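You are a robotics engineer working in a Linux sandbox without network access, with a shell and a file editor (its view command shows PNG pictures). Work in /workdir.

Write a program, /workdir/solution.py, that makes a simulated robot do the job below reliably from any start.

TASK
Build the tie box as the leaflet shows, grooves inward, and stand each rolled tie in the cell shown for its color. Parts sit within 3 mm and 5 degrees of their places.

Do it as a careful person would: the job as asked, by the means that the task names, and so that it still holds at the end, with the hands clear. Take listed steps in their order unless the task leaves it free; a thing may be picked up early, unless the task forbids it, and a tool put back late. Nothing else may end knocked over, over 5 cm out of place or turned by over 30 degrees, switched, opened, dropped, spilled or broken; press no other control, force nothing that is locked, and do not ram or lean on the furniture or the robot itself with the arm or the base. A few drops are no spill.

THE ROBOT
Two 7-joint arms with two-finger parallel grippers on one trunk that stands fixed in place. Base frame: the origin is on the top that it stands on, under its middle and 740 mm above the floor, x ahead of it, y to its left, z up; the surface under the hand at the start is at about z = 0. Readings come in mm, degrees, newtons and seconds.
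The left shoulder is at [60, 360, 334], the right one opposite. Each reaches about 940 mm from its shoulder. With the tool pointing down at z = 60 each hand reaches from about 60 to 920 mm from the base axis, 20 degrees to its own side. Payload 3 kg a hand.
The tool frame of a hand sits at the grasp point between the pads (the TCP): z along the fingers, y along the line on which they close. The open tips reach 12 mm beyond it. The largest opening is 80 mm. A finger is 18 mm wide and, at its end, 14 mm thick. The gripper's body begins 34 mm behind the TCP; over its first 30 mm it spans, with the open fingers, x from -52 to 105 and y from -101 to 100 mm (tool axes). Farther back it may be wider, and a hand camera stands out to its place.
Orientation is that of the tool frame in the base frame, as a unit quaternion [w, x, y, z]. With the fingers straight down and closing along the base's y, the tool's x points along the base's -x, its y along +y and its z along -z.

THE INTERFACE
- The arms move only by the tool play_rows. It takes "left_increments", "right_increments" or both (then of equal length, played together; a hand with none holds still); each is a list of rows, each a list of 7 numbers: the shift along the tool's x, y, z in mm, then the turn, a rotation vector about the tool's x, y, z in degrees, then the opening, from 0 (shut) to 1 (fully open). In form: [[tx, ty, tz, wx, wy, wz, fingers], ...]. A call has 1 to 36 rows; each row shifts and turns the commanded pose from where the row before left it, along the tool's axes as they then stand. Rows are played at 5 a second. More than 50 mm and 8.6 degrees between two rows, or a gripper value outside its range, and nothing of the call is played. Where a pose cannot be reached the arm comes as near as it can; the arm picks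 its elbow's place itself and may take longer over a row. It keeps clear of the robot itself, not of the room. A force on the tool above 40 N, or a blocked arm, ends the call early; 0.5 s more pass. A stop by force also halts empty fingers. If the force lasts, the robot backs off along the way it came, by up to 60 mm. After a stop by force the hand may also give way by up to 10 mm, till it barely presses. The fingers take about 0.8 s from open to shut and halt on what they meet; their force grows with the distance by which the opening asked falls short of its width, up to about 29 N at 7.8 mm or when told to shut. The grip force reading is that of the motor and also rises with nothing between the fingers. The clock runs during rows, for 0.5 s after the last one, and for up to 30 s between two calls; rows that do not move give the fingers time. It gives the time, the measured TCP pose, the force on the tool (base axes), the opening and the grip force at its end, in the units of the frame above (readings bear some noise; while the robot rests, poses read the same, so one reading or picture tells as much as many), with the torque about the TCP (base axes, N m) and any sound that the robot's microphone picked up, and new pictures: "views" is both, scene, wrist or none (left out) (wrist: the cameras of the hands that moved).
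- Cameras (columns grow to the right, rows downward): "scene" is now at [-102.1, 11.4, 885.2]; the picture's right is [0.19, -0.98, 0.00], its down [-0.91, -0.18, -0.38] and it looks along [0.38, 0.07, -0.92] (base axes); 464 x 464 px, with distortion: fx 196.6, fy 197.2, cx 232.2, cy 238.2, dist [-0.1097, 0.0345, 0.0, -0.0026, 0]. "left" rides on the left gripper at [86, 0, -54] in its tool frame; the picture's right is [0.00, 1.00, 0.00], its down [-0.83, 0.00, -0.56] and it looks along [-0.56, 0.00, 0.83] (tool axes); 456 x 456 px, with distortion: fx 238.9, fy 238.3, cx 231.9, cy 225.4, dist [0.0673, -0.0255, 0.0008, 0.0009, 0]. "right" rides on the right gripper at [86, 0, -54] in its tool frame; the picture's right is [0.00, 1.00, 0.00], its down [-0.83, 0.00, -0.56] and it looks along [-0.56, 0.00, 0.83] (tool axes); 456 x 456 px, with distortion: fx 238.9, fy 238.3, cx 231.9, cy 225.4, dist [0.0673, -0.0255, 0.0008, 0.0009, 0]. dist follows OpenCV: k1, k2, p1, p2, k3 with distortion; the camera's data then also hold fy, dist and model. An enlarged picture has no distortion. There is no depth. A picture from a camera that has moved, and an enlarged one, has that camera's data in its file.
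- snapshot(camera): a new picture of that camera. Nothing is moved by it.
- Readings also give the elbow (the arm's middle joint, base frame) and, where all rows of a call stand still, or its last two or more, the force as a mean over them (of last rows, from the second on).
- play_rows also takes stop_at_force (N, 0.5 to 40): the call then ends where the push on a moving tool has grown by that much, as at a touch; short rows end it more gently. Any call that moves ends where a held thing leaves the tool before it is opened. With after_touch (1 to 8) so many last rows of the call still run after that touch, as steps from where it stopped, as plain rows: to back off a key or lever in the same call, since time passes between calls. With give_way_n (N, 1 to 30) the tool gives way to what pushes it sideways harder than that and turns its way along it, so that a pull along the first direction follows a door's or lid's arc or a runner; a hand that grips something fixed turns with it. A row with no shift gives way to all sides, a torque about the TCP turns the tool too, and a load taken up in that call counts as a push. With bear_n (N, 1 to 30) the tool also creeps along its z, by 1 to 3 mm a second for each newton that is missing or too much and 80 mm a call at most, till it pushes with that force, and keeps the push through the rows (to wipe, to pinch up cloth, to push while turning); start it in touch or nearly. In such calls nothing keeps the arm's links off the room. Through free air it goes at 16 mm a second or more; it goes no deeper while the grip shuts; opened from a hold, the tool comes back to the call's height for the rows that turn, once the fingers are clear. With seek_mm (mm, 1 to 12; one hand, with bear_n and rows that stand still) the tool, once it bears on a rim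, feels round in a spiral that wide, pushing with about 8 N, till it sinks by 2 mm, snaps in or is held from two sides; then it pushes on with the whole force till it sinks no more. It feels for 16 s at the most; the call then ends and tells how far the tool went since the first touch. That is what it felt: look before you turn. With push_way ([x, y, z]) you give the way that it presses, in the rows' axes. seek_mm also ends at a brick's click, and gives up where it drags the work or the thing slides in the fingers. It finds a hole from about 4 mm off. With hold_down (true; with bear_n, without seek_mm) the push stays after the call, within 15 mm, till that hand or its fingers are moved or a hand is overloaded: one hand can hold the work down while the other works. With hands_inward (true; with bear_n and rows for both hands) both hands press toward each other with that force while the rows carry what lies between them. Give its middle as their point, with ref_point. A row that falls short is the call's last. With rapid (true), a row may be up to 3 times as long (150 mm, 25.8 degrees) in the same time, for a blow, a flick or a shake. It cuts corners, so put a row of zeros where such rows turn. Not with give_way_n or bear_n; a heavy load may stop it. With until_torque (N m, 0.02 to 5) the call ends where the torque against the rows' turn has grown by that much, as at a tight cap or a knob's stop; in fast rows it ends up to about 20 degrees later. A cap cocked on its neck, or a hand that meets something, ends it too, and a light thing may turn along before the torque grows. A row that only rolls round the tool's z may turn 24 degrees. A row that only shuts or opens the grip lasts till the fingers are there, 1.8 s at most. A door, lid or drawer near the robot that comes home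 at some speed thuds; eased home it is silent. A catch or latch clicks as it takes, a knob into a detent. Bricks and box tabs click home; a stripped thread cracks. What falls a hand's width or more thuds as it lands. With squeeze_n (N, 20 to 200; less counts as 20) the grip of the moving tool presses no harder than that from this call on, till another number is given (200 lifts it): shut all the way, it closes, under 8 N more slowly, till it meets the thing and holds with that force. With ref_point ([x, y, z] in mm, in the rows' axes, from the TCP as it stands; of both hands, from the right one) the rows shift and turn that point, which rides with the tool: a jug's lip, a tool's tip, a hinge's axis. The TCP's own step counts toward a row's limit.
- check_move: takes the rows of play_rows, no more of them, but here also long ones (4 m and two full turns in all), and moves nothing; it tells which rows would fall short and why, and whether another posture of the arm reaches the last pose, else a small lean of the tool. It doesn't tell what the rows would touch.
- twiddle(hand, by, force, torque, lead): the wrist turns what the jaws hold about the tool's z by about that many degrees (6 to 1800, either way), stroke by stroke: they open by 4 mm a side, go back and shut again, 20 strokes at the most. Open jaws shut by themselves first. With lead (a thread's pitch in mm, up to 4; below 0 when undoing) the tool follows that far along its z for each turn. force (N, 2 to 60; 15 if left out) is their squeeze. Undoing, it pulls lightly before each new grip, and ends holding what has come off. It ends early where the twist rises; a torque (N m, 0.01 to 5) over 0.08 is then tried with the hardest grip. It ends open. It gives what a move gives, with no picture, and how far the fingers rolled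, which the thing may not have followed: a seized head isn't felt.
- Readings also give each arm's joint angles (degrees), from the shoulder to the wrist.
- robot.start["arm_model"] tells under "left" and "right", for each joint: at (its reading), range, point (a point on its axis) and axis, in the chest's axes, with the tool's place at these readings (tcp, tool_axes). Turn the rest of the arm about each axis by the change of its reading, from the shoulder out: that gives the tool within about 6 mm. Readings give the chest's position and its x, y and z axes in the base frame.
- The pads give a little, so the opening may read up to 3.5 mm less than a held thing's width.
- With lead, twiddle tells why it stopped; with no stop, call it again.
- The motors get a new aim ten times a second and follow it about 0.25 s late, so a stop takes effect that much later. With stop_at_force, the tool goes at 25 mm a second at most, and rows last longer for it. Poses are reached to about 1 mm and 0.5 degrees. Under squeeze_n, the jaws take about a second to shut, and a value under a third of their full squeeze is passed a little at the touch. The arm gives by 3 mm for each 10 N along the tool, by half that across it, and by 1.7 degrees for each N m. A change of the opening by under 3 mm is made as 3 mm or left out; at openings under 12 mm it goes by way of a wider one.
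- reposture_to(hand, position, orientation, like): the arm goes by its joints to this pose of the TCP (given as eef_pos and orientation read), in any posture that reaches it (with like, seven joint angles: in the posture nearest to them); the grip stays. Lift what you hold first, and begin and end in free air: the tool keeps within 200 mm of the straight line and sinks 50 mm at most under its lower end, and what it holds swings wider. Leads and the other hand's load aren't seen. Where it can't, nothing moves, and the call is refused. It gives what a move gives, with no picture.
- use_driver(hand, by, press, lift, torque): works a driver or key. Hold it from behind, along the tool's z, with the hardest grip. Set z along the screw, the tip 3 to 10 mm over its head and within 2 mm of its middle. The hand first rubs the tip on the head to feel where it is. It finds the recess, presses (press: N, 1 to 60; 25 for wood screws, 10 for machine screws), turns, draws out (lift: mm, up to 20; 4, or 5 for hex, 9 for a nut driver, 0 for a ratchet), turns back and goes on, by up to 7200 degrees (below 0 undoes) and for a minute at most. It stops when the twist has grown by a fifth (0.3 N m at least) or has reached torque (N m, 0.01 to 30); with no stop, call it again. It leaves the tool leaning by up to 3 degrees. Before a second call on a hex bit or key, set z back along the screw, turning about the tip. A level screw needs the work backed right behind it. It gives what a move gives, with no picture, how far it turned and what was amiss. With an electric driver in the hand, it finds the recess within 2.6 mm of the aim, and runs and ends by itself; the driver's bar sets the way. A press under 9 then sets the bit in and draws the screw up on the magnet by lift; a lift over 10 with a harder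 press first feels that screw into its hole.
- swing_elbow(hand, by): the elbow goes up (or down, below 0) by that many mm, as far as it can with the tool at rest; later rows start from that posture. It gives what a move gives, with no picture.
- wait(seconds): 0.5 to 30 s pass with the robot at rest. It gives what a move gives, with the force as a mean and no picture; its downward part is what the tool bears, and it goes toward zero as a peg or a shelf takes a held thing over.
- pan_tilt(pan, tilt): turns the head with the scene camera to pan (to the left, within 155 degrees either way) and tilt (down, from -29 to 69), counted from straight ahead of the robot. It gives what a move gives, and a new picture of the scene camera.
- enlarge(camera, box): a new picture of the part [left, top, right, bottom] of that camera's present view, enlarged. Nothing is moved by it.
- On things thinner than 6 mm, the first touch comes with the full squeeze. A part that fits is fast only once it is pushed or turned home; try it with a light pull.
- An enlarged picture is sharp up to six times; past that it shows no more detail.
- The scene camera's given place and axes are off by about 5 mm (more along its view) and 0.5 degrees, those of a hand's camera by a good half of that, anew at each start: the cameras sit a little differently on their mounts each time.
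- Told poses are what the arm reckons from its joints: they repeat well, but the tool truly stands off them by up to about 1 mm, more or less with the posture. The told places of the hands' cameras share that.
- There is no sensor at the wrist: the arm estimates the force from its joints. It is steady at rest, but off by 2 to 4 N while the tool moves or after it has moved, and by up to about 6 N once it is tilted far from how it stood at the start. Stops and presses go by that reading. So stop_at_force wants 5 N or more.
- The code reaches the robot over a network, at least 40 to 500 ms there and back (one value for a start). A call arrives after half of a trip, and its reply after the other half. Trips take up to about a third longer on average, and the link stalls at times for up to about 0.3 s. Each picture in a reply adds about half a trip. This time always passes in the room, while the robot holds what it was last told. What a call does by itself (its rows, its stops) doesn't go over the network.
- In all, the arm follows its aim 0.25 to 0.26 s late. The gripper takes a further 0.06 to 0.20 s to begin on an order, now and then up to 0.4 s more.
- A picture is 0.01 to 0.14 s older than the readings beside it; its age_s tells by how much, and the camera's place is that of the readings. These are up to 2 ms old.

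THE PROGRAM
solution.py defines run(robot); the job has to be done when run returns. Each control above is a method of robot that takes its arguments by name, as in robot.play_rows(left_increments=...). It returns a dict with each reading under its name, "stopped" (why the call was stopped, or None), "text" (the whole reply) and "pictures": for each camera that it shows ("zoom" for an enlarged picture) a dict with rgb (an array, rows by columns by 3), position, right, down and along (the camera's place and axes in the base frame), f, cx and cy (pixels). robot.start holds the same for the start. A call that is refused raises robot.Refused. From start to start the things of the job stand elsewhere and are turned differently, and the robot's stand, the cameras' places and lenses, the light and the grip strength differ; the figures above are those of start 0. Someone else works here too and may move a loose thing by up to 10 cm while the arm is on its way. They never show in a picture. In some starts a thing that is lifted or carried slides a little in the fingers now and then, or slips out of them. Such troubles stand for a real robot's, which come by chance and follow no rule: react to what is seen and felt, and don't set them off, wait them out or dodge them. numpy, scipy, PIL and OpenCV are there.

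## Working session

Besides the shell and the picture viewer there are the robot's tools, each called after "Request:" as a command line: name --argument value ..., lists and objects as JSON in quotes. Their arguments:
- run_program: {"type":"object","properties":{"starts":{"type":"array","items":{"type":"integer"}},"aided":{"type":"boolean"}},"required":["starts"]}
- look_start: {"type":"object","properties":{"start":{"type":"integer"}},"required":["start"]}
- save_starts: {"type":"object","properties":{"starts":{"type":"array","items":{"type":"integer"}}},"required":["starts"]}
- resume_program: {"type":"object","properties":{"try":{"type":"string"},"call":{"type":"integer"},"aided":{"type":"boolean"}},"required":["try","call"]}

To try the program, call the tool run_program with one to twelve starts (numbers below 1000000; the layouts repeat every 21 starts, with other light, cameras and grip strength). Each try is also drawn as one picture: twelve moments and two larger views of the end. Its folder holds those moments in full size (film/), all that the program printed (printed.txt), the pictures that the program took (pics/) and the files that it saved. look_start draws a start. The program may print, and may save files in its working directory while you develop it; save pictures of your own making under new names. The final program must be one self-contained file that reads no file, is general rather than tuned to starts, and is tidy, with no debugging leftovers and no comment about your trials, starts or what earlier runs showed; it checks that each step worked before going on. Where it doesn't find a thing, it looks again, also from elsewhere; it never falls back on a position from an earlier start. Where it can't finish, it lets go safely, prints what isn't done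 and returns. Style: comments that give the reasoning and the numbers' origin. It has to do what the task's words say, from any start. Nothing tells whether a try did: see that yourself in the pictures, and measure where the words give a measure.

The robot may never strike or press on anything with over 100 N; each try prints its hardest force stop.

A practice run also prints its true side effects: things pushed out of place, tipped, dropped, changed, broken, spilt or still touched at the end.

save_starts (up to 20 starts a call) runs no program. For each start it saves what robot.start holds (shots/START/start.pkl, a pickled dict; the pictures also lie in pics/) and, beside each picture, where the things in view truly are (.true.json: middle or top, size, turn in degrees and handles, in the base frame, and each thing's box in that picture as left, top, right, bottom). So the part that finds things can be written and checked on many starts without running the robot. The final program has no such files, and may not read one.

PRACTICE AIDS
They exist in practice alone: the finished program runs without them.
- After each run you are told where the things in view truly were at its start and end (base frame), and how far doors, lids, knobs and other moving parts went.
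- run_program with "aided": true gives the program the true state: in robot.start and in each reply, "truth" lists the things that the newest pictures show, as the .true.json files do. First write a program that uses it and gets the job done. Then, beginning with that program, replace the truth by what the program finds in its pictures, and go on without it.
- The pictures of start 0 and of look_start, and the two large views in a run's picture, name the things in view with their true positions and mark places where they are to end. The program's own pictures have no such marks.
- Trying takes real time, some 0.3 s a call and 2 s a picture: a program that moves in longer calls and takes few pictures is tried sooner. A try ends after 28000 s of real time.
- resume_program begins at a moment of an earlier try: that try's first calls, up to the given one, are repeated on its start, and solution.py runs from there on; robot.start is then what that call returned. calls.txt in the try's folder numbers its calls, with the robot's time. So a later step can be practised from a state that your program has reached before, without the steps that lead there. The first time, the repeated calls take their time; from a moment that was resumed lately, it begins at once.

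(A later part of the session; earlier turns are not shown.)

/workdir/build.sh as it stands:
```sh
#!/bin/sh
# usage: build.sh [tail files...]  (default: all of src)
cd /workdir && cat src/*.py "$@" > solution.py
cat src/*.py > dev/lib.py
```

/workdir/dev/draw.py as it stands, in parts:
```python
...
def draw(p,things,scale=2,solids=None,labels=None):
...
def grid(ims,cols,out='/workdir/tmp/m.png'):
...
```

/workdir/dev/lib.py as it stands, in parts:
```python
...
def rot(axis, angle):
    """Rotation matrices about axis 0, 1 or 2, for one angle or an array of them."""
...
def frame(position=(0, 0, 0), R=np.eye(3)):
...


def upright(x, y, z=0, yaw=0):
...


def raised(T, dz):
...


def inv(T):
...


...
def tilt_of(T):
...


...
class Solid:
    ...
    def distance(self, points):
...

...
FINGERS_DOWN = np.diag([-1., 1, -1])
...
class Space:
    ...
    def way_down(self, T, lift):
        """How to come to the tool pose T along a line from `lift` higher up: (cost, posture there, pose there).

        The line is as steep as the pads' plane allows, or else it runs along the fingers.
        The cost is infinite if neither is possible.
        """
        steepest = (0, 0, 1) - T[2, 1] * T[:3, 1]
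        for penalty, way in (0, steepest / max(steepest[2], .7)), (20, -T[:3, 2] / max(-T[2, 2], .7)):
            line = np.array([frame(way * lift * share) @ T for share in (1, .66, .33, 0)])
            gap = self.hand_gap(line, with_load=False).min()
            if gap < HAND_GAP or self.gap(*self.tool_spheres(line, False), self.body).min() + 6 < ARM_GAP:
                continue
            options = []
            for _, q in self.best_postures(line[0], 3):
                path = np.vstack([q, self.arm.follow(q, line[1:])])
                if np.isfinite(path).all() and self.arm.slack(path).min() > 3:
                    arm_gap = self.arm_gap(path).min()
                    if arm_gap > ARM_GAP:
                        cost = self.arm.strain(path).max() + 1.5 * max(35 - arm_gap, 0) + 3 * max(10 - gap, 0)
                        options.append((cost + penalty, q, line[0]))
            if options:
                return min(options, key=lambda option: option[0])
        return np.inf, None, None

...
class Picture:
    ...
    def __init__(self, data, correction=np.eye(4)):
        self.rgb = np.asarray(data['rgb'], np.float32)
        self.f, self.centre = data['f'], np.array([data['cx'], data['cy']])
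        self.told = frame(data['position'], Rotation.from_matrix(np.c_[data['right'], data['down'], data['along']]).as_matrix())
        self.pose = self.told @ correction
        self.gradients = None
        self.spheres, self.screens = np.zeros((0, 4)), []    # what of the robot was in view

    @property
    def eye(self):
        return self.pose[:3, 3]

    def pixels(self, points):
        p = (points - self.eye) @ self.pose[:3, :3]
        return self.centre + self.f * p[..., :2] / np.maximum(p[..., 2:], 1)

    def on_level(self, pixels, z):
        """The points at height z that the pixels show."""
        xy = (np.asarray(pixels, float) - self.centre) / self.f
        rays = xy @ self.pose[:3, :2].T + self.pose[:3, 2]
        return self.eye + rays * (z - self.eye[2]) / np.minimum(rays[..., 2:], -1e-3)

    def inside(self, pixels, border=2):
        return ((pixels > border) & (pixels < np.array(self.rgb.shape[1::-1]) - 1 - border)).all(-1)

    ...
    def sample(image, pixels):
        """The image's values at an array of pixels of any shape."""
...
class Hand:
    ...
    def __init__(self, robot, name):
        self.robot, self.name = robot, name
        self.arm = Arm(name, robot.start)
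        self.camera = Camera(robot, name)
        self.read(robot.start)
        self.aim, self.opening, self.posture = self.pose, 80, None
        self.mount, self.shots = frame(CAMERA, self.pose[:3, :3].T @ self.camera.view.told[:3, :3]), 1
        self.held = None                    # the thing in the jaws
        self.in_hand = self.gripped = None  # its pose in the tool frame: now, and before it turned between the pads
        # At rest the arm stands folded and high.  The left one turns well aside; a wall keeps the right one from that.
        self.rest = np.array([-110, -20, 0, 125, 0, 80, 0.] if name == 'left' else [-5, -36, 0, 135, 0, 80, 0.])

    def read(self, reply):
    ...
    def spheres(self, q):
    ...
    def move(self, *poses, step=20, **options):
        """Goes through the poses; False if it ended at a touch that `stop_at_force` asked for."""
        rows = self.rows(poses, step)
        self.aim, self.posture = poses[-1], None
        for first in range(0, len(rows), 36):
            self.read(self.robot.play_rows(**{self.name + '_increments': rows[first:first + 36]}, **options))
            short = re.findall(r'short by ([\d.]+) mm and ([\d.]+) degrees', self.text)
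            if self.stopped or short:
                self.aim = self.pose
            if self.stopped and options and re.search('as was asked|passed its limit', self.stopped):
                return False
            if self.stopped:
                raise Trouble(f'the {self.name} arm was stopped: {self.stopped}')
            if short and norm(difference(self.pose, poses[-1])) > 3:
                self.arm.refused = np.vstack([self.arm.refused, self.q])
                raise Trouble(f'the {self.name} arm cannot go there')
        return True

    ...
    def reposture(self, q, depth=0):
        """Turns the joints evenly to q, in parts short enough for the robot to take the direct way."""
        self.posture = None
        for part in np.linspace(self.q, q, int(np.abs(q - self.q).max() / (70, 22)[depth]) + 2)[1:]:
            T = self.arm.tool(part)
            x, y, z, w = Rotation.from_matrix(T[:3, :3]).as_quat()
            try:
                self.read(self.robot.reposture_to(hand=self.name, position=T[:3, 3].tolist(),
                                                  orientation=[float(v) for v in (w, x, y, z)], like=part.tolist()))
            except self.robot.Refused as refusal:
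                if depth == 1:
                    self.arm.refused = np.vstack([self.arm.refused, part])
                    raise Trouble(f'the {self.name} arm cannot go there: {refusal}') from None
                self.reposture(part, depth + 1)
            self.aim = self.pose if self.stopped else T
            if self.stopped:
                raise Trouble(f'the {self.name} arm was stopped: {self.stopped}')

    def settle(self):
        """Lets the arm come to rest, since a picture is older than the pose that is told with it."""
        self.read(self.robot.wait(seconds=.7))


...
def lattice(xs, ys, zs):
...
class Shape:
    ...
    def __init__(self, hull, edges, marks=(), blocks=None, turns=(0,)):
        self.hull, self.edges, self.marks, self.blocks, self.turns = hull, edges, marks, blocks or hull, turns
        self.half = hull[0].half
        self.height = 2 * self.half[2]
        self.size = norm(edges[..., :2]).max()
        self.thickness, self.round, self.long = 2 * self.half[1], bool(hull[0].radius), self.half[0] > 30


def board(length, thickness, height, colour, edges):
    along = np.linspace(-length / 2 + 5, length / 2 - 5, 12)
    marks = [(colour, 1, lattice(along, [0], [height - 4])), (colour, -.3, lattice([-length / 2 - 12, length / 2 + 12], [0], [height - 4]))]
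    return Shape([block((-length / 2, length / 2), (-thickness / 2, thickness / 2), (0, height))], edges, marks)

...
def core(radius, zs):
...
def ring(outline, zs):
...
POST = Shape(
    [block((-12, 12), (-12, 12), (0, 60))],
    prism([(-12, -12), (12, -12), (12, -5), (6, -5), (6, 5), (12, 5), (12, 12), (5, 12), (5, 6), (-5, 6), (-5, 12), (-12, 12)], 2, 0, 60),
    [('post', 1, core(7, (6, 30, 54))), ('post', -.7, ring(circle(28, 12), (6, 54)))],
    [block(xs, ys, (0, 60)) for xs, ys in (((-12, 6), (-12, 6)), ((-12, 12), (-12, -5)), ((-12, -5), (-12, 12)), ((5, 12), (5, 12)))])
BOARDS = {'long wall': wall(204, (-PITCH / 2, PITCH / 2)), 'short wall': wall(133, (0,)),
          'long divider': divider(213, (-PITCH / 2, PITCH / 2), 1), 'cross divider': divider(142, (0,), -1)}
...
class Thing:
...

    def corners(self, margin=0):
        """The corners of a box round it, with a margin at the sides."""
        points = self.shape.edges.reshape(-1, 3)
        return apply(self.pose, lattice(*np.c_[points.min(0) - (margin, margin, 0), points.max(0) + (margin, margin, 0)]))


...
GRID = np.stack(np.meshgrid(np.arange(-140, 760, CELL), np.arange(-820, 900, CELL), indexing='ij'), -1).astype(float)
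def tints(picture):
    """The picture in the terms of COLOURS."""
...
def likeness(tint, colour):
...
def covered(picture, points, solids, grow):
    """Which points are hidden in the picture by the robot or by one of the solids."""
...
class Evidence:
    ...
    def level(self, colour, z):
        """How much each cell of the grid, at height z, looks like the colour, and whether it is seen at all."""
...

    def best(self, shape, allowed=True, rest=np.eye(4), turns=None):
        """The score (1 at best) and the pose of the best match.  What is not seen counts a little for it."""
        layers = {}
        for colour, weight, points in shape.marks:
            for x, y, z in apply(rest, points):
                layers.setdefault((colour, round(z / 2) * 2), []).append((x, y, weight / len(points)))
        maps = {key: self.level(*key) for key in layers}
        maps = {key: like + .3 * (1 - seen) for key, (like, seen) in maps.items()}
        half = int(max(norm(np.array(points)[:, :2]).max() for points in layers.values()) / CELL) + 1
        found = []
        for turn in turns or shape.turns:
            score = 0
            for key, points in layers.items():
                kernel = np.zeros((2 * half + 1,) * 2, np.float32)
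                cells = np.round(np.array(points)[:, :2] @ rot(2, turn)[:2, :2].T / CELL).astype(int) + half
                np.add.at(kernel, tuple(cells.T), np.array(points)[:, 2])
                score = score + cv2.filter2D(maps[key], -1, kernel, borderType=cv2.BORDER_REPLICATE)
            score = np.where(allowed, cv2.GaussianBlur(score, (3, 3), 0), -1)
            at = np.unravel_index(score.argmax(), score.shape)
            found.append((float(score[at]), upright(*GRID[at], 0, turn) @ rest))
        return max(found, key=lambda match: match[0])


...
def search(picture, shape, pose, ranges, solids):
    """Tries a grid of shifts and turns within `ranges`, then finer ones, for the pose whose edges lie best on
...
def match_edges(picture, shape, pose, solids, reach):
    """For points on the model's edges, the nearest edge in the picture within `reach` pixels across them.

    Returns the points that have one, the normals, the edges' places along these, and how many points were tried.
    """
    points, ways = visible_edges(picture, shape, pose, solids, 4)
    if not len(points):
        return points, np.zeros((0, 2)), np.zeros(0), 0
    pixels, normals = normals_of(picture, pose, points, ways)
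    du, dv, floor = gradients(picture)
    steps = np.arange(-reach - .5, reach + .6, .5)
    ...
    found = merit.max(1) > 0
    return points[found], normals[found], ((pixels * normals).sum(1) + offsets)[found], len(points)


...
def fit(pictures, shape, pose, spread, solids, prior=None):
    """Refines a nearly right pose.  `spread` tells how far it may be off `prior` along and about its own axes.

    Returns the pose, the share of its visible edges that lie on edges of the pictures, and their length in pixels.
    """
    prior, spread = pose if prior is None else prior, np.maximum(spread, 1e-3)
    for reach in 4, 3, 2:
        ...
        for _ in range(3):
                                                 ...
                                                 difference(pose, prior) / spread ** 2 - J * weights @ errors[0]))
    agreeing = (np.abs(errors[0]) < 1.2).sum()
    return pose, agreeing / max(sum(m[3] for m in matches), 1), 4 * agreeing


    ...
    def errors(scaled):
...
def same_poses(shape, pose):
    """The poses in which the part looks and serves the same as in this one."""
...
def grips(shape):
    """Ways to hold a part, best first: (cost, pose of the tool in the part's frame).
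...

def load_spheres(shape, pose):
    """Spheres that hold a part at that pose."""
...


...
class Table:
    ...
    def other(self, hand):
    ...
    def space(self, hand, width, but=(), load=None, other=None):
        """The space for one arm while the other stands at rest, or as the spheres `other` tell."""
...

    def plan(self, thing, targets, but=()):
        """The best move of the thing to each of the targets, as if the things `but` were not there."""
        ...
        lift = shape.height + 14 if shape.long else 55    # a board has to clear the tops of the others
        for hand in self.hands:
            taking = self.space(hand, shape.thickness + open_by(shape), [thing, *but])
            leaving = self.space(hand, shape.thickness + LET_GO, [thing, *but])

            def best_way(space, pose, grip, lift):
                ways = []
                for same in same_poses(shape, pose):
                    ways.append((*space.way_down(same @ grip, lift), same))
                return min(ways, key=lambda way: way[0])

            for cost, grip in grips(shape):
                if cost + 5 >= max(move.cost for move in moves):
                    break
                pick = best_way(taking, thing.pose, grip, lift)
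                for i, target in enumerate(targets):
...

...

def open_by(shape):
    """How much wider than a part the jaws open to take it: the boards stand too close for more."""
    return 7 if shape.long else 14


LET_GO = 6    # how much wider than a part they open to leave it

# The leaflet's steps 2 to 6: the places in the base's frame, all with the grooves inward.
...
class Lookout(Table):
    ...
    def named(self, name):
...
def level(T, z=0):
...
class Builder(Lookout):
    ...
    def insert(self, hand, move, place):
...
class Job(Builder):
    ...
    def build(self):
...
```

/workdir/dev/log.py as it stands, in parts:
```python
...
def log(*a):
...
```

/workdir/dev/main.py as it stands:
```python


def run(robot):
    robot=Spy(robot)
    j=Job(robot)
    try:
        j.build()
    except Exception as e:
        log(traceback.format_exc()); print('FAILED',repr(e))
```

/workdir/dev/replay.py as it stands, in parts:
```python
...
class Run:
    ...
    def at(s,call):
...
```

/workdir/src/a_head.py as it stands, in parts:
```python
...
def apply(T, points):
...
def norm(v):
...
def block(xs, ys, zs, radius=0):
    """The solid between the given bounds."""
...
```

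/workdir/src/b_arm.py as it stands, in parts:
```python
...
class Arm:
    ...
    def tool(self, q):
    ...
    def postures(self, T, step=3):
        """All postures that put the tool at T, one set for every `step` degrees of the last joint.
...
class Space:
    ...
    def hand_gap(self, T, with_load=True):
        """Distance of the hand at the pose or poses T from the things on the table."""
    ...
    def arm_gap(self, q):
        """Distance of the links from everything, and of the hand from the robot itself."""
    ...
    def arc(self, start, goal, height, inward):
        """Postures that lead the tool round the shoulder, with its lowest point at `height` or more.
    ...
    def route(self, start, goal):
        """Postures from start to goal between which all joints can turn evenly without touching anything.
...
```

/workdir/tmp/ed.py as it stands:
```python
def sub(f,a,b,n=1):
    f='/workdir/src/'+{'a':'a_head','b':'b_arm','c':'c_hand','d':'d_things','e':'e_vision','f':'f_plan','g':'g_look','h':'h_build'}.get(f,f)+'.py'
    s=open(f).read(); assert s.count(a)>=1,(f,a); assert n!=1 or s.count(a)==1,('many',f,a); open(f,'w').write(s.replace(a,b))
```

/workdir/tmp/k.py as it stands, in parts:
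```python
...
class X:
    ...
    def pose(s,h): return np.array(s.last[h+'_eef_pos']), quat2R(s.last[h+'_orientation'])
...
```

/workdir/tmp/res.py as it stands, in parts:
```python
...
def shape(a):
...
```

```bash
cd /workdir && cat > tmp/routes2.py <<'E'
import sys,time,re; sys.path.insert(0,'dev')
from replay import *
for run in sys.argv[1:]:
    r=Run(run); calls=sorted(r.st)
    for a,b in zip(calls,calls[1:]):
        for i in (0,1):
            ha,hb=r.st[a]['hands'][i],r.st[b]['hands'][i]
            if hb[3] and not ha[3]:
                j,h,p=r.at(b); h=j.hands[i]; o=j.other(h)
                j.room=[block((700, 2000), (-2000, 2000), (-100, 1500)), block((-900, 2000), (-2000, -700), (-100, 1500))]
                sp=j.space(h,h.width,(),load_spheres(h.held.shape,h.in_hand),o.spheres(o.q))
                sp.detour=lambda *a: None
                try: sp.route(ha[1],hb[1])
                except Trouble as e:
                    print(run,hb[3],ha[1].round(),hb[1].round(),ha[0][:3,3].round(),hb[0][:3,3].round(),sp.arm_gap(np.array([ha[1],hb[1]])),sp.hand_gap(np.array([ha[0],hb[0]])))
                    for hh,inw in (85,0),(115,-.15),(160,0),(230,.15):
                        path=sp.arc(ha[1],hb[1],hh,inw)
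                        if path is None: print('  none'); continue
                        path=[ha[1]]+path
                        print('  ',[(int(sp.arm_gap(np.linspace(x,y,10)).min()),int(sp.hand_gap(h.arm.tool(np.linspace(x,y,10))).min())) for x,y in zip(path,path[1:])])
E
OMP_NUM_THREADS=1 python tmp/routes2.py 020_start21 020_start33 020_start36
```

```text
020_start21 short wall [-75. -37.  79. 171.  68.  40. -37.] [ -49.  -16.   64.  163. -148.  -27.  -12.] [333. 442. 113.] [240. 268. 131.] [53.45 32.83] [29.18  7.99]
  none
  none
  none
  none
020_start36 short wall [  52.   13.  -92.  160. -146.  -24.   81.] [ 67.  -3. -11. 159.  -1.  24.  58.] [254. 469. 113.] [276.  41. 131.] [ 51.94 104.23] [26.43  7.66]
  none
  none
  none
  none
020_start36 short wall [-129.   19.   54.  162. -133.  -19. -149.] [-37. -47.  72. 169.  52.  79. -18.] [273. 500. 116.] [230. 257. 134.] [58.28 58.37] [30.45  8.13]
  none
  none
  none
  none
020_start36 cross divider [-63.  10.  58. 159. 150. -28.  -4.] [  40.   -8.    7.  164.   16.   32. -146.] [244. 433. 106.] [283. 115. 128.] [ 66.84 106.15] [27.23 17.85]
  none
  none
  none
  none
020_start36 cross divider [ 41.  71.  52.  68. -23.  54. 104.] [ 57.  31.   4. 106.  27.  62.  43.] [230. 400. 108.] [283. 186. 130.] [ 1.82 95.88] [42.29 18.38]
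   [(1, 42), (-17, 15), (21, -4)]
  none
   [(-5, 42), (-17, 84), (26, 68), (94, 18)]
   [(-6, 42), (-36, 163), (71, 161), (89, 18)]
```

```bash
cd /workdir && cat > tmp/e2.py <<'E'
import sys; sys.path.insert(0,'tmp')
from ed import sub
sub('b','''            if norm(T[:3, 3] - tools[:, :3, 3]).min() > 10 or 0 < share < 1:
                q = self.arm.postures(T, 1.5)
                q = q[np.argsort(norm(q - even) + norm(q - path[-1]))[:30]]
                if not len(q) or norm(q[0] - even) > 90:
                    return None
                path.append(q[np.argmin(np.arange(len(q)) + 3 * np.maximum(30 - self.arm_gap(q), 0))])
''','''            q = self.arm.postures(T, 1.5)
            q = q[np.argsort(norm(q - even) + norm(q - path[-1]))[:30]]
            if len(q) and norm(q[0] - even) < 90 and (0 < share < 1 or norm(T[:3, 3] - tools[:, :3, 3]).min() > 10):
                path.append(q[np.argmin(np.arange(len(q)) + 3 * np.maximum(30 - self.arm_gap(q), 0))])
''')
sub('b','''        The arc is drawn in by the share `inward` at its middle.  None if the arm cannot follow it.
''','''        The arc is drawn in by the share `inward` at its middle.  Points of it that the arm cannot reach are left out.
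''')
sub('b','''(0, .15, -.15, .3)):
                path = self.arc(start, goal, height, inward)
                if path and all(map(free, [start] + path, path)):''','''(0, .15, -.15, .3, -.4)):
                path = self.arc(start, goal, height, inward)
                if all(map(free, [start] + path, path)):''')
E
python tmp/e2.py && ./build.sh dev/log.py dev/main.py && OMP_NUM_THREADS=1 python tmp/routes.py 020_start21 020_start33 020_start36 020_start34 020_start31 020_start24| awk '{for(i=1;i<=NF;i++) if($i=="zmax" && ($(i+1)>135 || $(i+5)>$(i+7)+220)) print}'
```

```text
020_start21 short wall left 3 zmax 242 tilt 50 len 756 / 191 jl 224/216 0.3s
020_start21 cross divider right 7 zmax 139 tilt 19 len 318 / 212 jl 187/166 0.2s
020_start33 long wall left 8 zmax 143 tilt 16 len 637 / 455 jl 222/194 0.4s
020_start33 cross divider right 2 zmax 210 tilt 22 len 792 / 238 jl 88/67 0.4s
020_start36 short wall left 6 zmax 137 tilt 29 len 750 / 439 jl 186/145 0.3s
020_start36 short wall left 7 zmax 147 tilt 18 len 631 / 253 jl 288/185 0.4s
020_start36 cross divider left 3 zmax 140 tilt 22 len 607 / 334 jl 209/143 0.0s
020_start36 cross divider right 2 zmax 333 tilt 18 len 649 / 234 jl 76/61 0.4s
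020_start34 corner post left 2 zmax 165 tilt 11 len 600 / 341 jl 201/187 0.7s
020_start34 short wall left 7 zmax 110 tilt 28 len 647 / 390 jl 237/223 0.2s
020_start31 purple tie left 2 zmax 194 tilt 10 len 834 / 405 jl 156/148 0.5s
020_start24 red tie right 5 zmax 137 tilt 13 len 625 / 549 jl 148/84 0.2s
```

```bash
cd /workdir && cat > tmp/dot.py <<'E'
import sys,time,re; sys.path.insert(0,'dev')
from replay import *
ims=[]
for run in sys.argv[1:]:
    r=Run(run); L=open(r.dir+'/log.txt').read().split('\n'); n=0
    for a,b,c in zip(L,L[1:],L[2:]):
        m=re.match(r'#(\d+) pic (left|right) \[[1-9]',a)
        if m and b.startswith('  locate corner post') and 'True' in b and n<3:
            n+=1
            j,h,p=r.at(int(m.group(1))); xy=np.array(re.search(r'True \[(.*?)\]',b).group(1).split(),float)
            ts=[t for t in j.named('corner post') if norm(t.pose[:2,3]-xy)<3]
            if not ts: continue
            t=ts[0]; t.pose[:2,3]=xy; tint=tints(p)
            c=p.sample(tint,p.pixels(apply(t.pose,core(2,[60])))).mean(0)
            s=p.sample(tint,p.pixels(apply(t.pose,[(-8,-8,60),(-8,0,60),(0,-8,60),(-8,8,60),(8,-8,60)]))).mean(0)
            print(run,c,s,c-s)
            if n==1: ims.append(draw(p,[],.7))
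grid(ims,4)
E
OMP_NUM_THREADS=1 python tmp/dot.py 020_start21 020_start22 020_start24 020_start26 020_start27 020_start31 020_start33 020_start34
```

```text
020_start21 [ 0.35 -0.73  0.09] [ 0.33 -0.22  0.04] [ 0.02 -0.51  0.06]
020_start21 [ 0.36 -0.8   0.12] [ 0.33 -0.25  0.35] [ 0.03 -0.55 -0.23]
020_start21 [ 0.34 -0.69  0.22] [ 0.33 -0.15 -0.06] [ 0.   -0.55  0.29]
020_start22 [ 0.34 -0.75 -0.01] [ 0.33 -0.24 -0.08] [ 0.01 -0.51  0.07]
020_start22 [ 0.37 -0.79 -0.24] [ 0.39 -0.31 -0.35] [-0.02 -0.48  0.11]
020_start22 [ 0.35 -0.75 -0.13] [ 0.34 -0.24 -0.07] [ 0.   -0.5  -0.05]
020_start24 [ 0.28 -0.7  -0.09] [ 0.34 -0.2  -0.12] [-0.06 -0.5   0.03]
020_start24 [ 0.36 -0.91 -0.31] [ 0.36 -0.33 -0.16] [-0.   -0.59 -0.15]
020_start24 [ 0.39 -0.89 -0.33] [ 0.37 -0.3  -0.19] [ 0.03 -0.59 -0.14]
020_start26 [ 0.34 -0.72  0.09] [ 0.35 -0.22 -0.12] [-0.02 -0.5   0.21]
020_start26 [ 0.35 -0.78 -0.12] [ 0.34 -0.24 -0.07] [ 0.01 -0.54 -0.05]
020_start27 [ 0.33 -0.72  0.18] [ 0.33 -0.18 -0.08] [-0.   -0.54  0.26]
020_start27 [ 0.38 -0.99 -0.36] [ 0.37 -0.33 -0.15] [ 0.01 -0.66 -0.21]
020_start27 [ 0.38 -0.93 -0.36] [ 0.36 -0.31 -0.12] [ 0.02 -0.62 -0.24]
020_start31 [ 0.38 -0.94 -0.3 ] [ 0.36 -0.31 -0.11] [ 0.02 -0.63 -0.19]
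020_start31 [ 0.34 -0.76  0.01] [ 0.34 -0.24 -0.07] [-0.01 -0.52  0.09]
020_start31 [ 0.54 -1.21 -0.57] [ 0.48 -0.45 -0.2 ] [ 0.06 -0.76 -0.37]
020_start33 [ 0.35 -0.73 -0.06] [ 0.36 -0.25 -0.19] [-0.01 -0.48  0.13]
020_start33 [ 0.37 -0.97 -0.21] [ 0.36 -0.32 -0.04] [ 0.01 -0.65 -0.18]
020_start33 [ 0.37 -0.85 -0.39] [ 0.35 -0.27 -0.14] [ 0.02 -0.57 -0.25]
020_start34 [ 0.37 -0.98 -0.27] [ 0.38 -0.35 -0.25] [-0.02 -0.63 -0.03]
020_start34 [ 0.39 -1.04 -0.75] [ 0.35 -0.31 -0.12] [ 0.04 -0.73 -0.64]
020_start34 [ 0.39 -0.93 -0.33] [ 0.37 -0.32 -0.2 ] [ 0.03 -0.61 -0.13]
```

View /workdir/tmp/m.png

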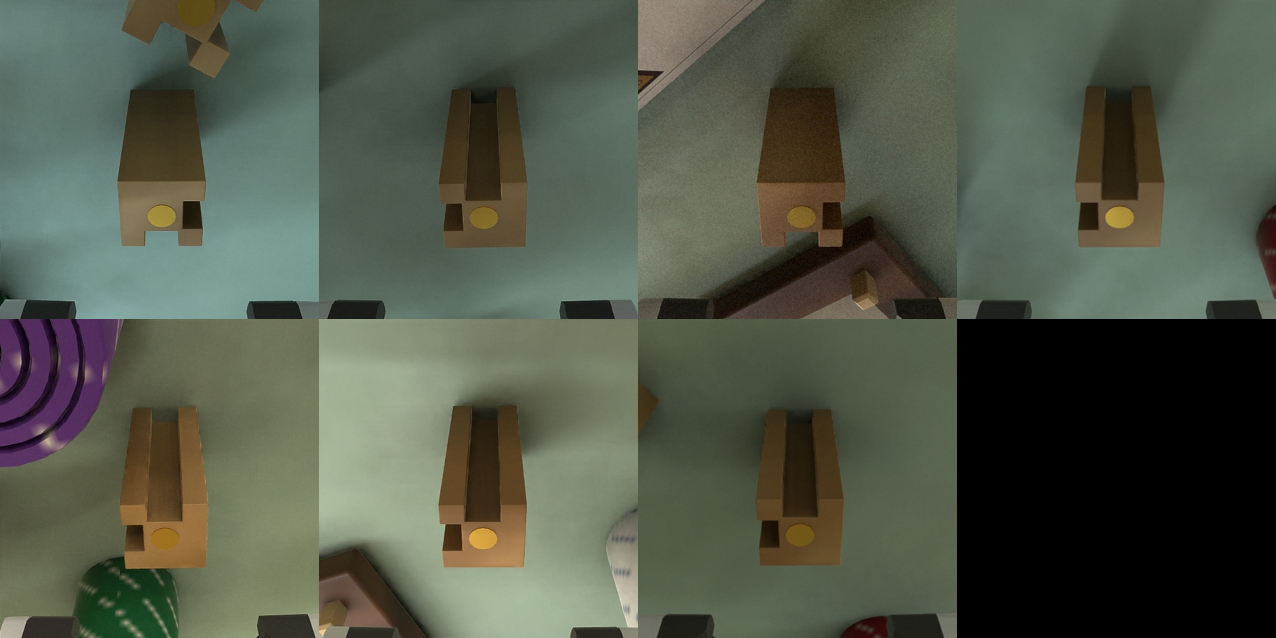

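```bash
cd /workdir && cat > tmp/e3.py <<'E'
import sys; sys.path.insert(0,'tmp')
from ed import sub
# ---- hand
sub('c','''        self.held = None                    # the thing in the jaws
''','''        self.held, self.span = None, 0      # the thing in the jaws, and its width between the pads
''')
sub('c','''            if self.stopped and options and re.search('as was asked|passed its limit', self.stopped):
                return False
''','''            if self.stopped and options and re.search('as was asked|passed its limit', self.stopped):
                return False
            if self.stopped and 'left the tool' in self.stopped and not self.held:    # no news, or none for this hand
                return self.move(*poses, step=step, **options)
''')
sub('c','''            self.aim = self.pose if self.stopped else T
            if self.stopped:
''','''            self.aim = self.pose if self.stopped else T
            if self.stopped and 'left the tool' in self.stopped and not self.held:
                self.reposture(part, depth)
            if self.stopped:
''')
sub('c','''    def settle(self):''','''    def has_lost_its_part(self):
        return self.held and self.width < self.span - 4    # the pads give by up to 3.5 mm

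    def settle(self):''')
# ---- things
sub('d','''        self.thickness, self.round, self.long = 2 * self.half[1], bool(hull[0].radius), self.half[0] > 30
''','''        self.thickness, self.round, self.long = 2 * self.half[1], bool(hull[0].radius), self.half[0] > 30
        self.middle = frame((0, 0, self.half[2]))

    def turned_over(self, pose, R):
        """The pose after a turn R about the middle."""
        return pose @ self.middle @ frame(R=R) @ inv(self.middle)
''')
sub('d','''    def corners(self, margin=0):''','''    @property
    def fallen(self):
        return tilt_of(self.pose) > 6

    @property
    def spot(self):
        return (self.pose @ self.shape.middle)[:2, 3]

    def corners(self, margin=0):''')
sub('d','''        points = self.shape.edges.reshape(-1, 3)
        return apply(self.pose, lattice(*np.c_[points.min(0) - (margin, margin, 0), points.max(0) + (margin, margin, 0)]))
''','''        points, grow = self.shape.edges.reshape(-1, 3), margin * (1 - np.abs(self.pose[2, :3]))
        return apply(self.pose, lattice(*np.c_[points.min(0) - grow, points.max(0) + grow]))
''')
sub('d','''BOARDS = {''','''POST_END_FOR_END = rot(2, 90) @ rot(0, 180)    # leaves its grooves where they were
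BOARDS = {''')
# ---- vision
sub('e','''    def best(self, shape,''','''    def patch(self, colour, allowed):
        """The place with most of that colour on it, and what share of a square of 20 mm that is."""
        share = np.where(allowed, cv2.blur(self.level(colour, 12)[0], (5, 5)), 0)
        return share.max(), GRID[np.unravel_index(share.argmax(), share.shape)]

    def best(self, shape,''')
sub('e','''    Returns the points that have one, the normals, the edges' places along these, and how many points were tried.
''','''    Returns the points that have one, the normals, the edges' places along these, and the directions of all edges tried.
''')
sub('e','''        return points, np.zeros((0, 2)), np.zeros(0), 0
''','''        return points, np.zeros((0, 2)), np.zeros(0), ways
''')
sub('e','''((pixels * normals).sum(1) + offsets)[found], len(points)
''','''((pixels * normals).sum(1) + offsets)[found], np.vstack([ways[found], ways[~found]])
''')
sub('e','''    Returns the pose, the share of its visible edges that lie on edges of the pictures, and their length in pixels.
''','''    Returns the pose, the share of its visible edges that lie on edges of the pictures, and their length in pixels.
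    A wrong pose may well fit all edges of one direction, so the share is held to that of the worse direction.
''')
sub('e','''    agreeing = (np.abs(errors[0]) < 1.2).sum()
    return pose, agreeing / max(sum(m[3] for m in matches), 1), 4 * agreeing
''','''    agreeing = np.abs(errors[0]) < 1.2
    tried, good = np.vstack([m[3] for m in matches]), np.vstack([m[3][:len(m[0])] for m in matches])[agreeing]
    by_direction = ((good ** 2).sum(0) + 8) / ((tried ** 2).sum(0) + 8)    # a few points prove nothing
    return pose, min(len(good) / max(len(tried), 1), by_direction[:2].min() + .1), 4 * len(good)
''')
s=open('src/e_vision.py').read()
s+='''

# ---------------------------------------------------------------------------------------------- parts that have fallen

def votes(picture, colour, things):
    """For every second pixel: how far the view is free, and how well (up to 1) or badly (down to -1) a part of
    that colour would explain the pixel, compared with what is known to be there."""
    tint = tints(picture)[::2, ::2]
    ground = picture.on_level(lattice(*[2 * np.arange(len(tint))] * 2, [0])[:, 1::-1], 0)
    tint, free = tint.reshape(-1, 3), np.ones(len(ground))
    known, like = likeness(tint, 'table'), likeness(tint, colour)
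    for thing in things:
        entry = np.min([solid.entry(picture.eye, ground, 1) for solid in thing.solids], 0)
        front = entry < free
        free[front] = entry[front]
        known[front] = np.max([likeness(tint[front], mark[0]) for mark in thing.shape.marks], 0)
    hidden = covered(picture, ground, [], 0)
    layers = np.c_[free * norm(ground - picture.eye), ~hidden * (like - np.maximum(known, 1 - like))]
    return layers.astype(np.float32).reshape(round(len(ground) ** .5), -1, 2)


def find_anyhow(pictures, shape, things, spot, reach):
    """Finds a part by its colour in pictures from different sides, however it lies within `reach` mm of the spot.

    Many random poses each climb to where the part's outline covers most of its colour; the worst drop out on the way.
    Returns the best score (about 1 if all is seen well) and the last few poses.
    """
    random, hull = np.random.default_rng(0), shape.hull[0]
    skin = apply(hull.pose, random.uniform(-1, 1, (20000, 3)) * (hull.half + 1))
    skin = skin[np.abs(hull.distance(skin)) < 1][:700]
    normals = np.stack([hull.distance(skin + d) - hull.distance(skin - d) for d in .05 * np.eye(3)], -1) * 10
    skin -= normals * hull.distance(skin)[:, None] + hull.pose[:3, 3]
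    sharp = [votes(picture, shape.marks[0][0], things) for picture in pictures]

    def blurred(mm):
        sigmas = [max(mm * picture.f / norm(picture.eye - (*spot, 20)) / 2, .5) for picture in pictures]
        return [np.dstack([layers[..., 0], cv2.GaussianBlur(layers[..., 1], (0, 0), sigma)]) for layers, sigma in zip(sharp, sigmas)]

    def score(maps, points, normals=None):
        total = 0
        for picture, layers in zip(pictures, maps):
            rays, pixels = picture.eye - points, picture.pixels(points)
            free, vote = np.moveaxis(picture.sample(layers, pixels / 2), -1, 0)
            facing = 1 if normals is None else np.maximum((normals * rays).sum(-1), 0) / norm(rays)
            total = total + facing * vote * (picture.inside(pixels) & (norm(rays) < free + 5))
        return 4 * total.mean(-1) / len(pictures)    # a convex body shows a quarter of its skin

    middles = random.uniform((*(spot - reach), 3), (*(spot + reach), 110), (40000, 3))
    middles = middles[np.argsort(-score(blurred(3), middles[:, None]))[random.integers(600, size=800) ** 2 // 600]]
    turns = Rotation.random(800, random_state=0).as_matrix()
    turns[::2] = rot(2, random.uniform(0, 360, 400)) @ rot(0, random.choice((0, 90), 400))    # standing or lying flat
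    levers = np.sqrt((hull.half ** 2).sum() - hull.half ** 2)
    for step, keep in (14, 400), (10, 200), (7, 100), (5, 50), (3, 24), (2, 12), (1, 6):
        maps, count = blurred(step / 2), int(100 + 600 / step)
        for _ in range(5):
            moves = random.normal(0, step, (len(middles), 6, 6)) * (random.random((len(middles), 6, 6)) < .5)
            moves[:, 0] = 0
            middles = middles[:, None] + moves[..., :3]
            turns = turns[:, None] @ Rotation.from_rotvec(moves[..., 3:].reshape(-1, 3) / levers).as_matrix().reshape(-1, 6, 3, 3)
            axes = np.swapaxes(turns, -1, -2)
            scores = score(maps, skin[:count] @ axes + middles[..., None, :], normals[:count] @ axes)
            best = np.arange(len(scores)), scores.argmax(1)
            middles, turns, scores = middles[best], turns[best], scores[best]
        order = np.argsort(-scores)[:keep]
        middles, turns = middles[order], turns[order]
    return scores.max(), [frame(middle, R) @ inv(shape.middle) for middle, R in zip(middles, turns)]


def top_shows(picture, pose, solids):
    """1 if the picture shows a post's brass dot or its socket where the pose has them, -1 if the other way round, else 0."""
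    for sign, z in (1, POST.height), (-1, 0):
        points = apply(pose, np.vstack([core(2, [z]), ring([(-8, -8), (-8, 0), (0, -8), (-8, 8), (8, -8)], [z])]))
        ray, pixels = picture.eye - points[0], picture.pixels(points)
        if sign * pose[:3, 2] @ ray > .25 * norm(ray) and picture.inside(pixels).all() and not covered(picture, points, solids, 0).any():
            blue = picture.sample(tints(picture), pixels)[:, 1]
            return sign if blue[:9].mean() - blue[9:].mean() < -.3 else -sign    # the dot has 0.5 to 0.7 less than the wood
    return 0


def at_rest(shape, pose, tolerance):
    """The pose in which the part lies or stands flat on the table, if that is within the tolerance, else the given one."""
    if shape.round:
        pose = pose @ upright(0, 0, 0, np.degrees(np.arctan2(pose[2, 1], pose[2, 0])))
    up = pose[2, :3]
    face = np.sign(up) * (np.abs(up) == np.abs(up).max())
    rest = shape.turned_over(pose, Rotation.align_vectors([up], [face])[0].as_matrix())
    rest = raised(rest, np.abs(face) @ shape.half - (rest @ shape.middle)[2, 3])
    points = shape.edges.reshape(-1, 3)
    return rest if norm(apply(rest, points) - apply(pose, points)).max() < tolerance else pose


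def measure_anyhow(pictures, shape, poses, solids):
    """Picks the best of some rough poses by the part's edges, and tells which way round it is.  None if none fits."""
    if shape.round:    # a tie's two ends are alike
        pose = poses[0] if poses[0][2, 2] > 0 else shape.turned_over(poses[0], rot(0, 180))
        return at_rest(shape, pose, 12)

    def best(poses):
        return max((fit(pictures, shape, pose, (4, 4, 4, 6, 6, 6), solids) for pose in poses), key=lambda result: result[1] * result[2])

    flips = rot(2, np.arange(0, 360, 90)) if shape is POST else [np.eye(3), *(rot(axis, 180) for axis in range(3))]
    pose = best([shape.turned_over(pose, R) for pose in poses for R in flips])[0]
    pose, share, length = best([shape.turned_over(pose, R) for R in flips])
    log('  anyhow %.2f %d' % (share, length), [top_shows(picture, pose, solids) for picture in pictures] if shape is POST else '')  #D
    if shape is POST and sum(top_shows(picture, pose, solids) for picture in pictures) < 0:
        pose = shape.turned_over(pose, POST_END_FOR_END)
    elif shape.thickness == 9 and pose[2, 2] < 0:    # a wall's two edges are alike
        pose = shape.turned_over(pose, rot(1, 180))
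    return at_rest(shape, pose, 2.5) if share > .55 and length > 200 else None
'''
open('src/e_vision.py','w').write(s)

# ---- planning
sub('f','''def load_spheres(shape, pose):''','''def turning_grips(shape):
    """Ways to hold a part that has fallen over, best first.

    A board is taken by its edges, off the middle, which leaves room for the other hand to take it over.
    A post or tie is taken from the side and turned about the line on which the jaws close.  The gripper clears the
    table at leans from -45 to 70 degrees, so one grip serves for a quarter turn; the last ones are for a part on its head.
    """
    if shape.long:
        found = [(abs(lean) + abs(x) / 5, frame((x, face * (13.7 + abs(lean) / 12 - shape.half[1]), shape.half[2]),
                                                rot(0, 90 * face) @ rot(2, yaw) @ rot(1, lean)))
                 for lean in (0, -12, 15, 30) for x in (35, -35, 50, -50) for face in (1, -1) for yaw in (0, 180)]
    else:
        top = shape.height - 13
        found = [(cost, frame((0, 0, height), rot(2, yaw) @ FINGERS_DOWN @ rot(1, lean)) @ frame((0, 0, -2 * (shape is POST) - 1)))
                 for cost, lean, height in ((0, 68, top), (10, 62, top), (10, -40, top), (20, -45, top), (30, 74, top),
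                                            (150, 90, shape.half[2]), (150, -90, shape.half[2]), (160, 115, shape.half[2]),
                                            (160, -65, shape.half[2]), (200, 138, 13), (200, -112, 13))
                 for yaw in range(0, 360, 360 if shape.round else 90)]
    return sorted(found, key=lambda grip: grip[0])


def span(shape, grip):
    """The part's width between the pads."""
    return 2 * np.abs(grip[:3, 1]).round() @ shape.half


def opening(shape, grip):
    """How far the jaws open to take a part; the boards stand too close in the rack for more."""
    return span(shape, grip) + (7 if span(shape, grip) < 10 else 14)


def load_spheres(shape, pose):''')
sub('f','''def open_by(shape):
    """How much wider than a part the jaws open to take it: the boards stand too close for more."""
    return 7 if shape.long else 14


LET_GO = 6    # how much wider than a part they open to leave it
''','''LET_GO = 6    # how much wider than a part the jaws open to leave it
''')
sub('f','''    def plan(self, thing, targets, but=()):''','''    def plan(self, thing, targets, but=(), ways_to_hold=grips):''')
sub('f','''        for hand in self.hands:
            taking = self.space(hand, shape.thickness + open_by(shape), [thing, *but])
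            leaving = self.space(hand, shape.thickness + LET_GO, [thing, *but])

            def best_way(space, pose, grip, lift):
                ways = []
                for same in same_poses(shape, pose):
                    ways.append((*space.way_down(same @ grip, lift), same))
                return min(ways, key=lambda way: way[0])

            for cost, grip in grips(shape):
                if cost + 5 >= max(move.cost for move in moves):
                    break
''','''
        def best_way(space, pose, grip, lift):
            return min(((*space.way_down(same @ grip, lift), same) for same in same_poses(shape, pose)), key=lambda way: way[0])

        for hand in self.hands:
            for cost, grip in ways_to_hold(shape):
                if cost + 5 >= max(move.cost for move in moves):
                    break
                taking, leaving = (self.space(hand, width, [thing, *but]) for width in (opening(shape, grip), span(shape, grip) + LET_GO))
''')
sub('b','''                        options.append((cost + penalty, q, line[0]))''','''                        options.append((cost + penalty + 60 * abs(T[2, 1]), q, line[0]))''')
E
python tmp/e3.py && python - <<'E'
import sys; sys.path.insert(0,'/workdir/dev')
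import os; os.system('cd /workdir && ./build.sh dev/log.py dev/main.py')
from lib import *
np.set_printoptions(precision=2,suppress=True)
for c,g in turning_grips(BOARDS['short wall'])[:4]+turning_grips(POST)[:1]: print(c,g[:3])
print(POST_END_FOR_END)
E
```

```text
7.0 [[ 1.   0.   0.  35. ]
 [ 0.   0.  -1.   9.2]
 [ 0.   1.   0.  25. ]]
7.0 [[-1.  -0.   0.  35. ]
 [ 0.  -0.  -1.   9.2]
 [ 0.  -1.   0.  25. ]]
7.0 [[ 1.   0.   0.  35. ]
 [ 0.   0.   1.  -9.2]
 [ 0.  -1.   0.  25. ]]
7.0 [[-1.  -0.   0.  35. ]
 [ 0.  -0.   1.  -9.2]
 [-0.   1.   0.  25. ]]
0 [[-0.37  0.   -0.93  2.78]
 [ 0.    1.    0.    0.  ]
 [ 0.93  0.   -0.37 48.12]]
[[ 0.  1.  0.]
 [ 1. -0. -0.]
 [ 0.  0. -1.]]
```

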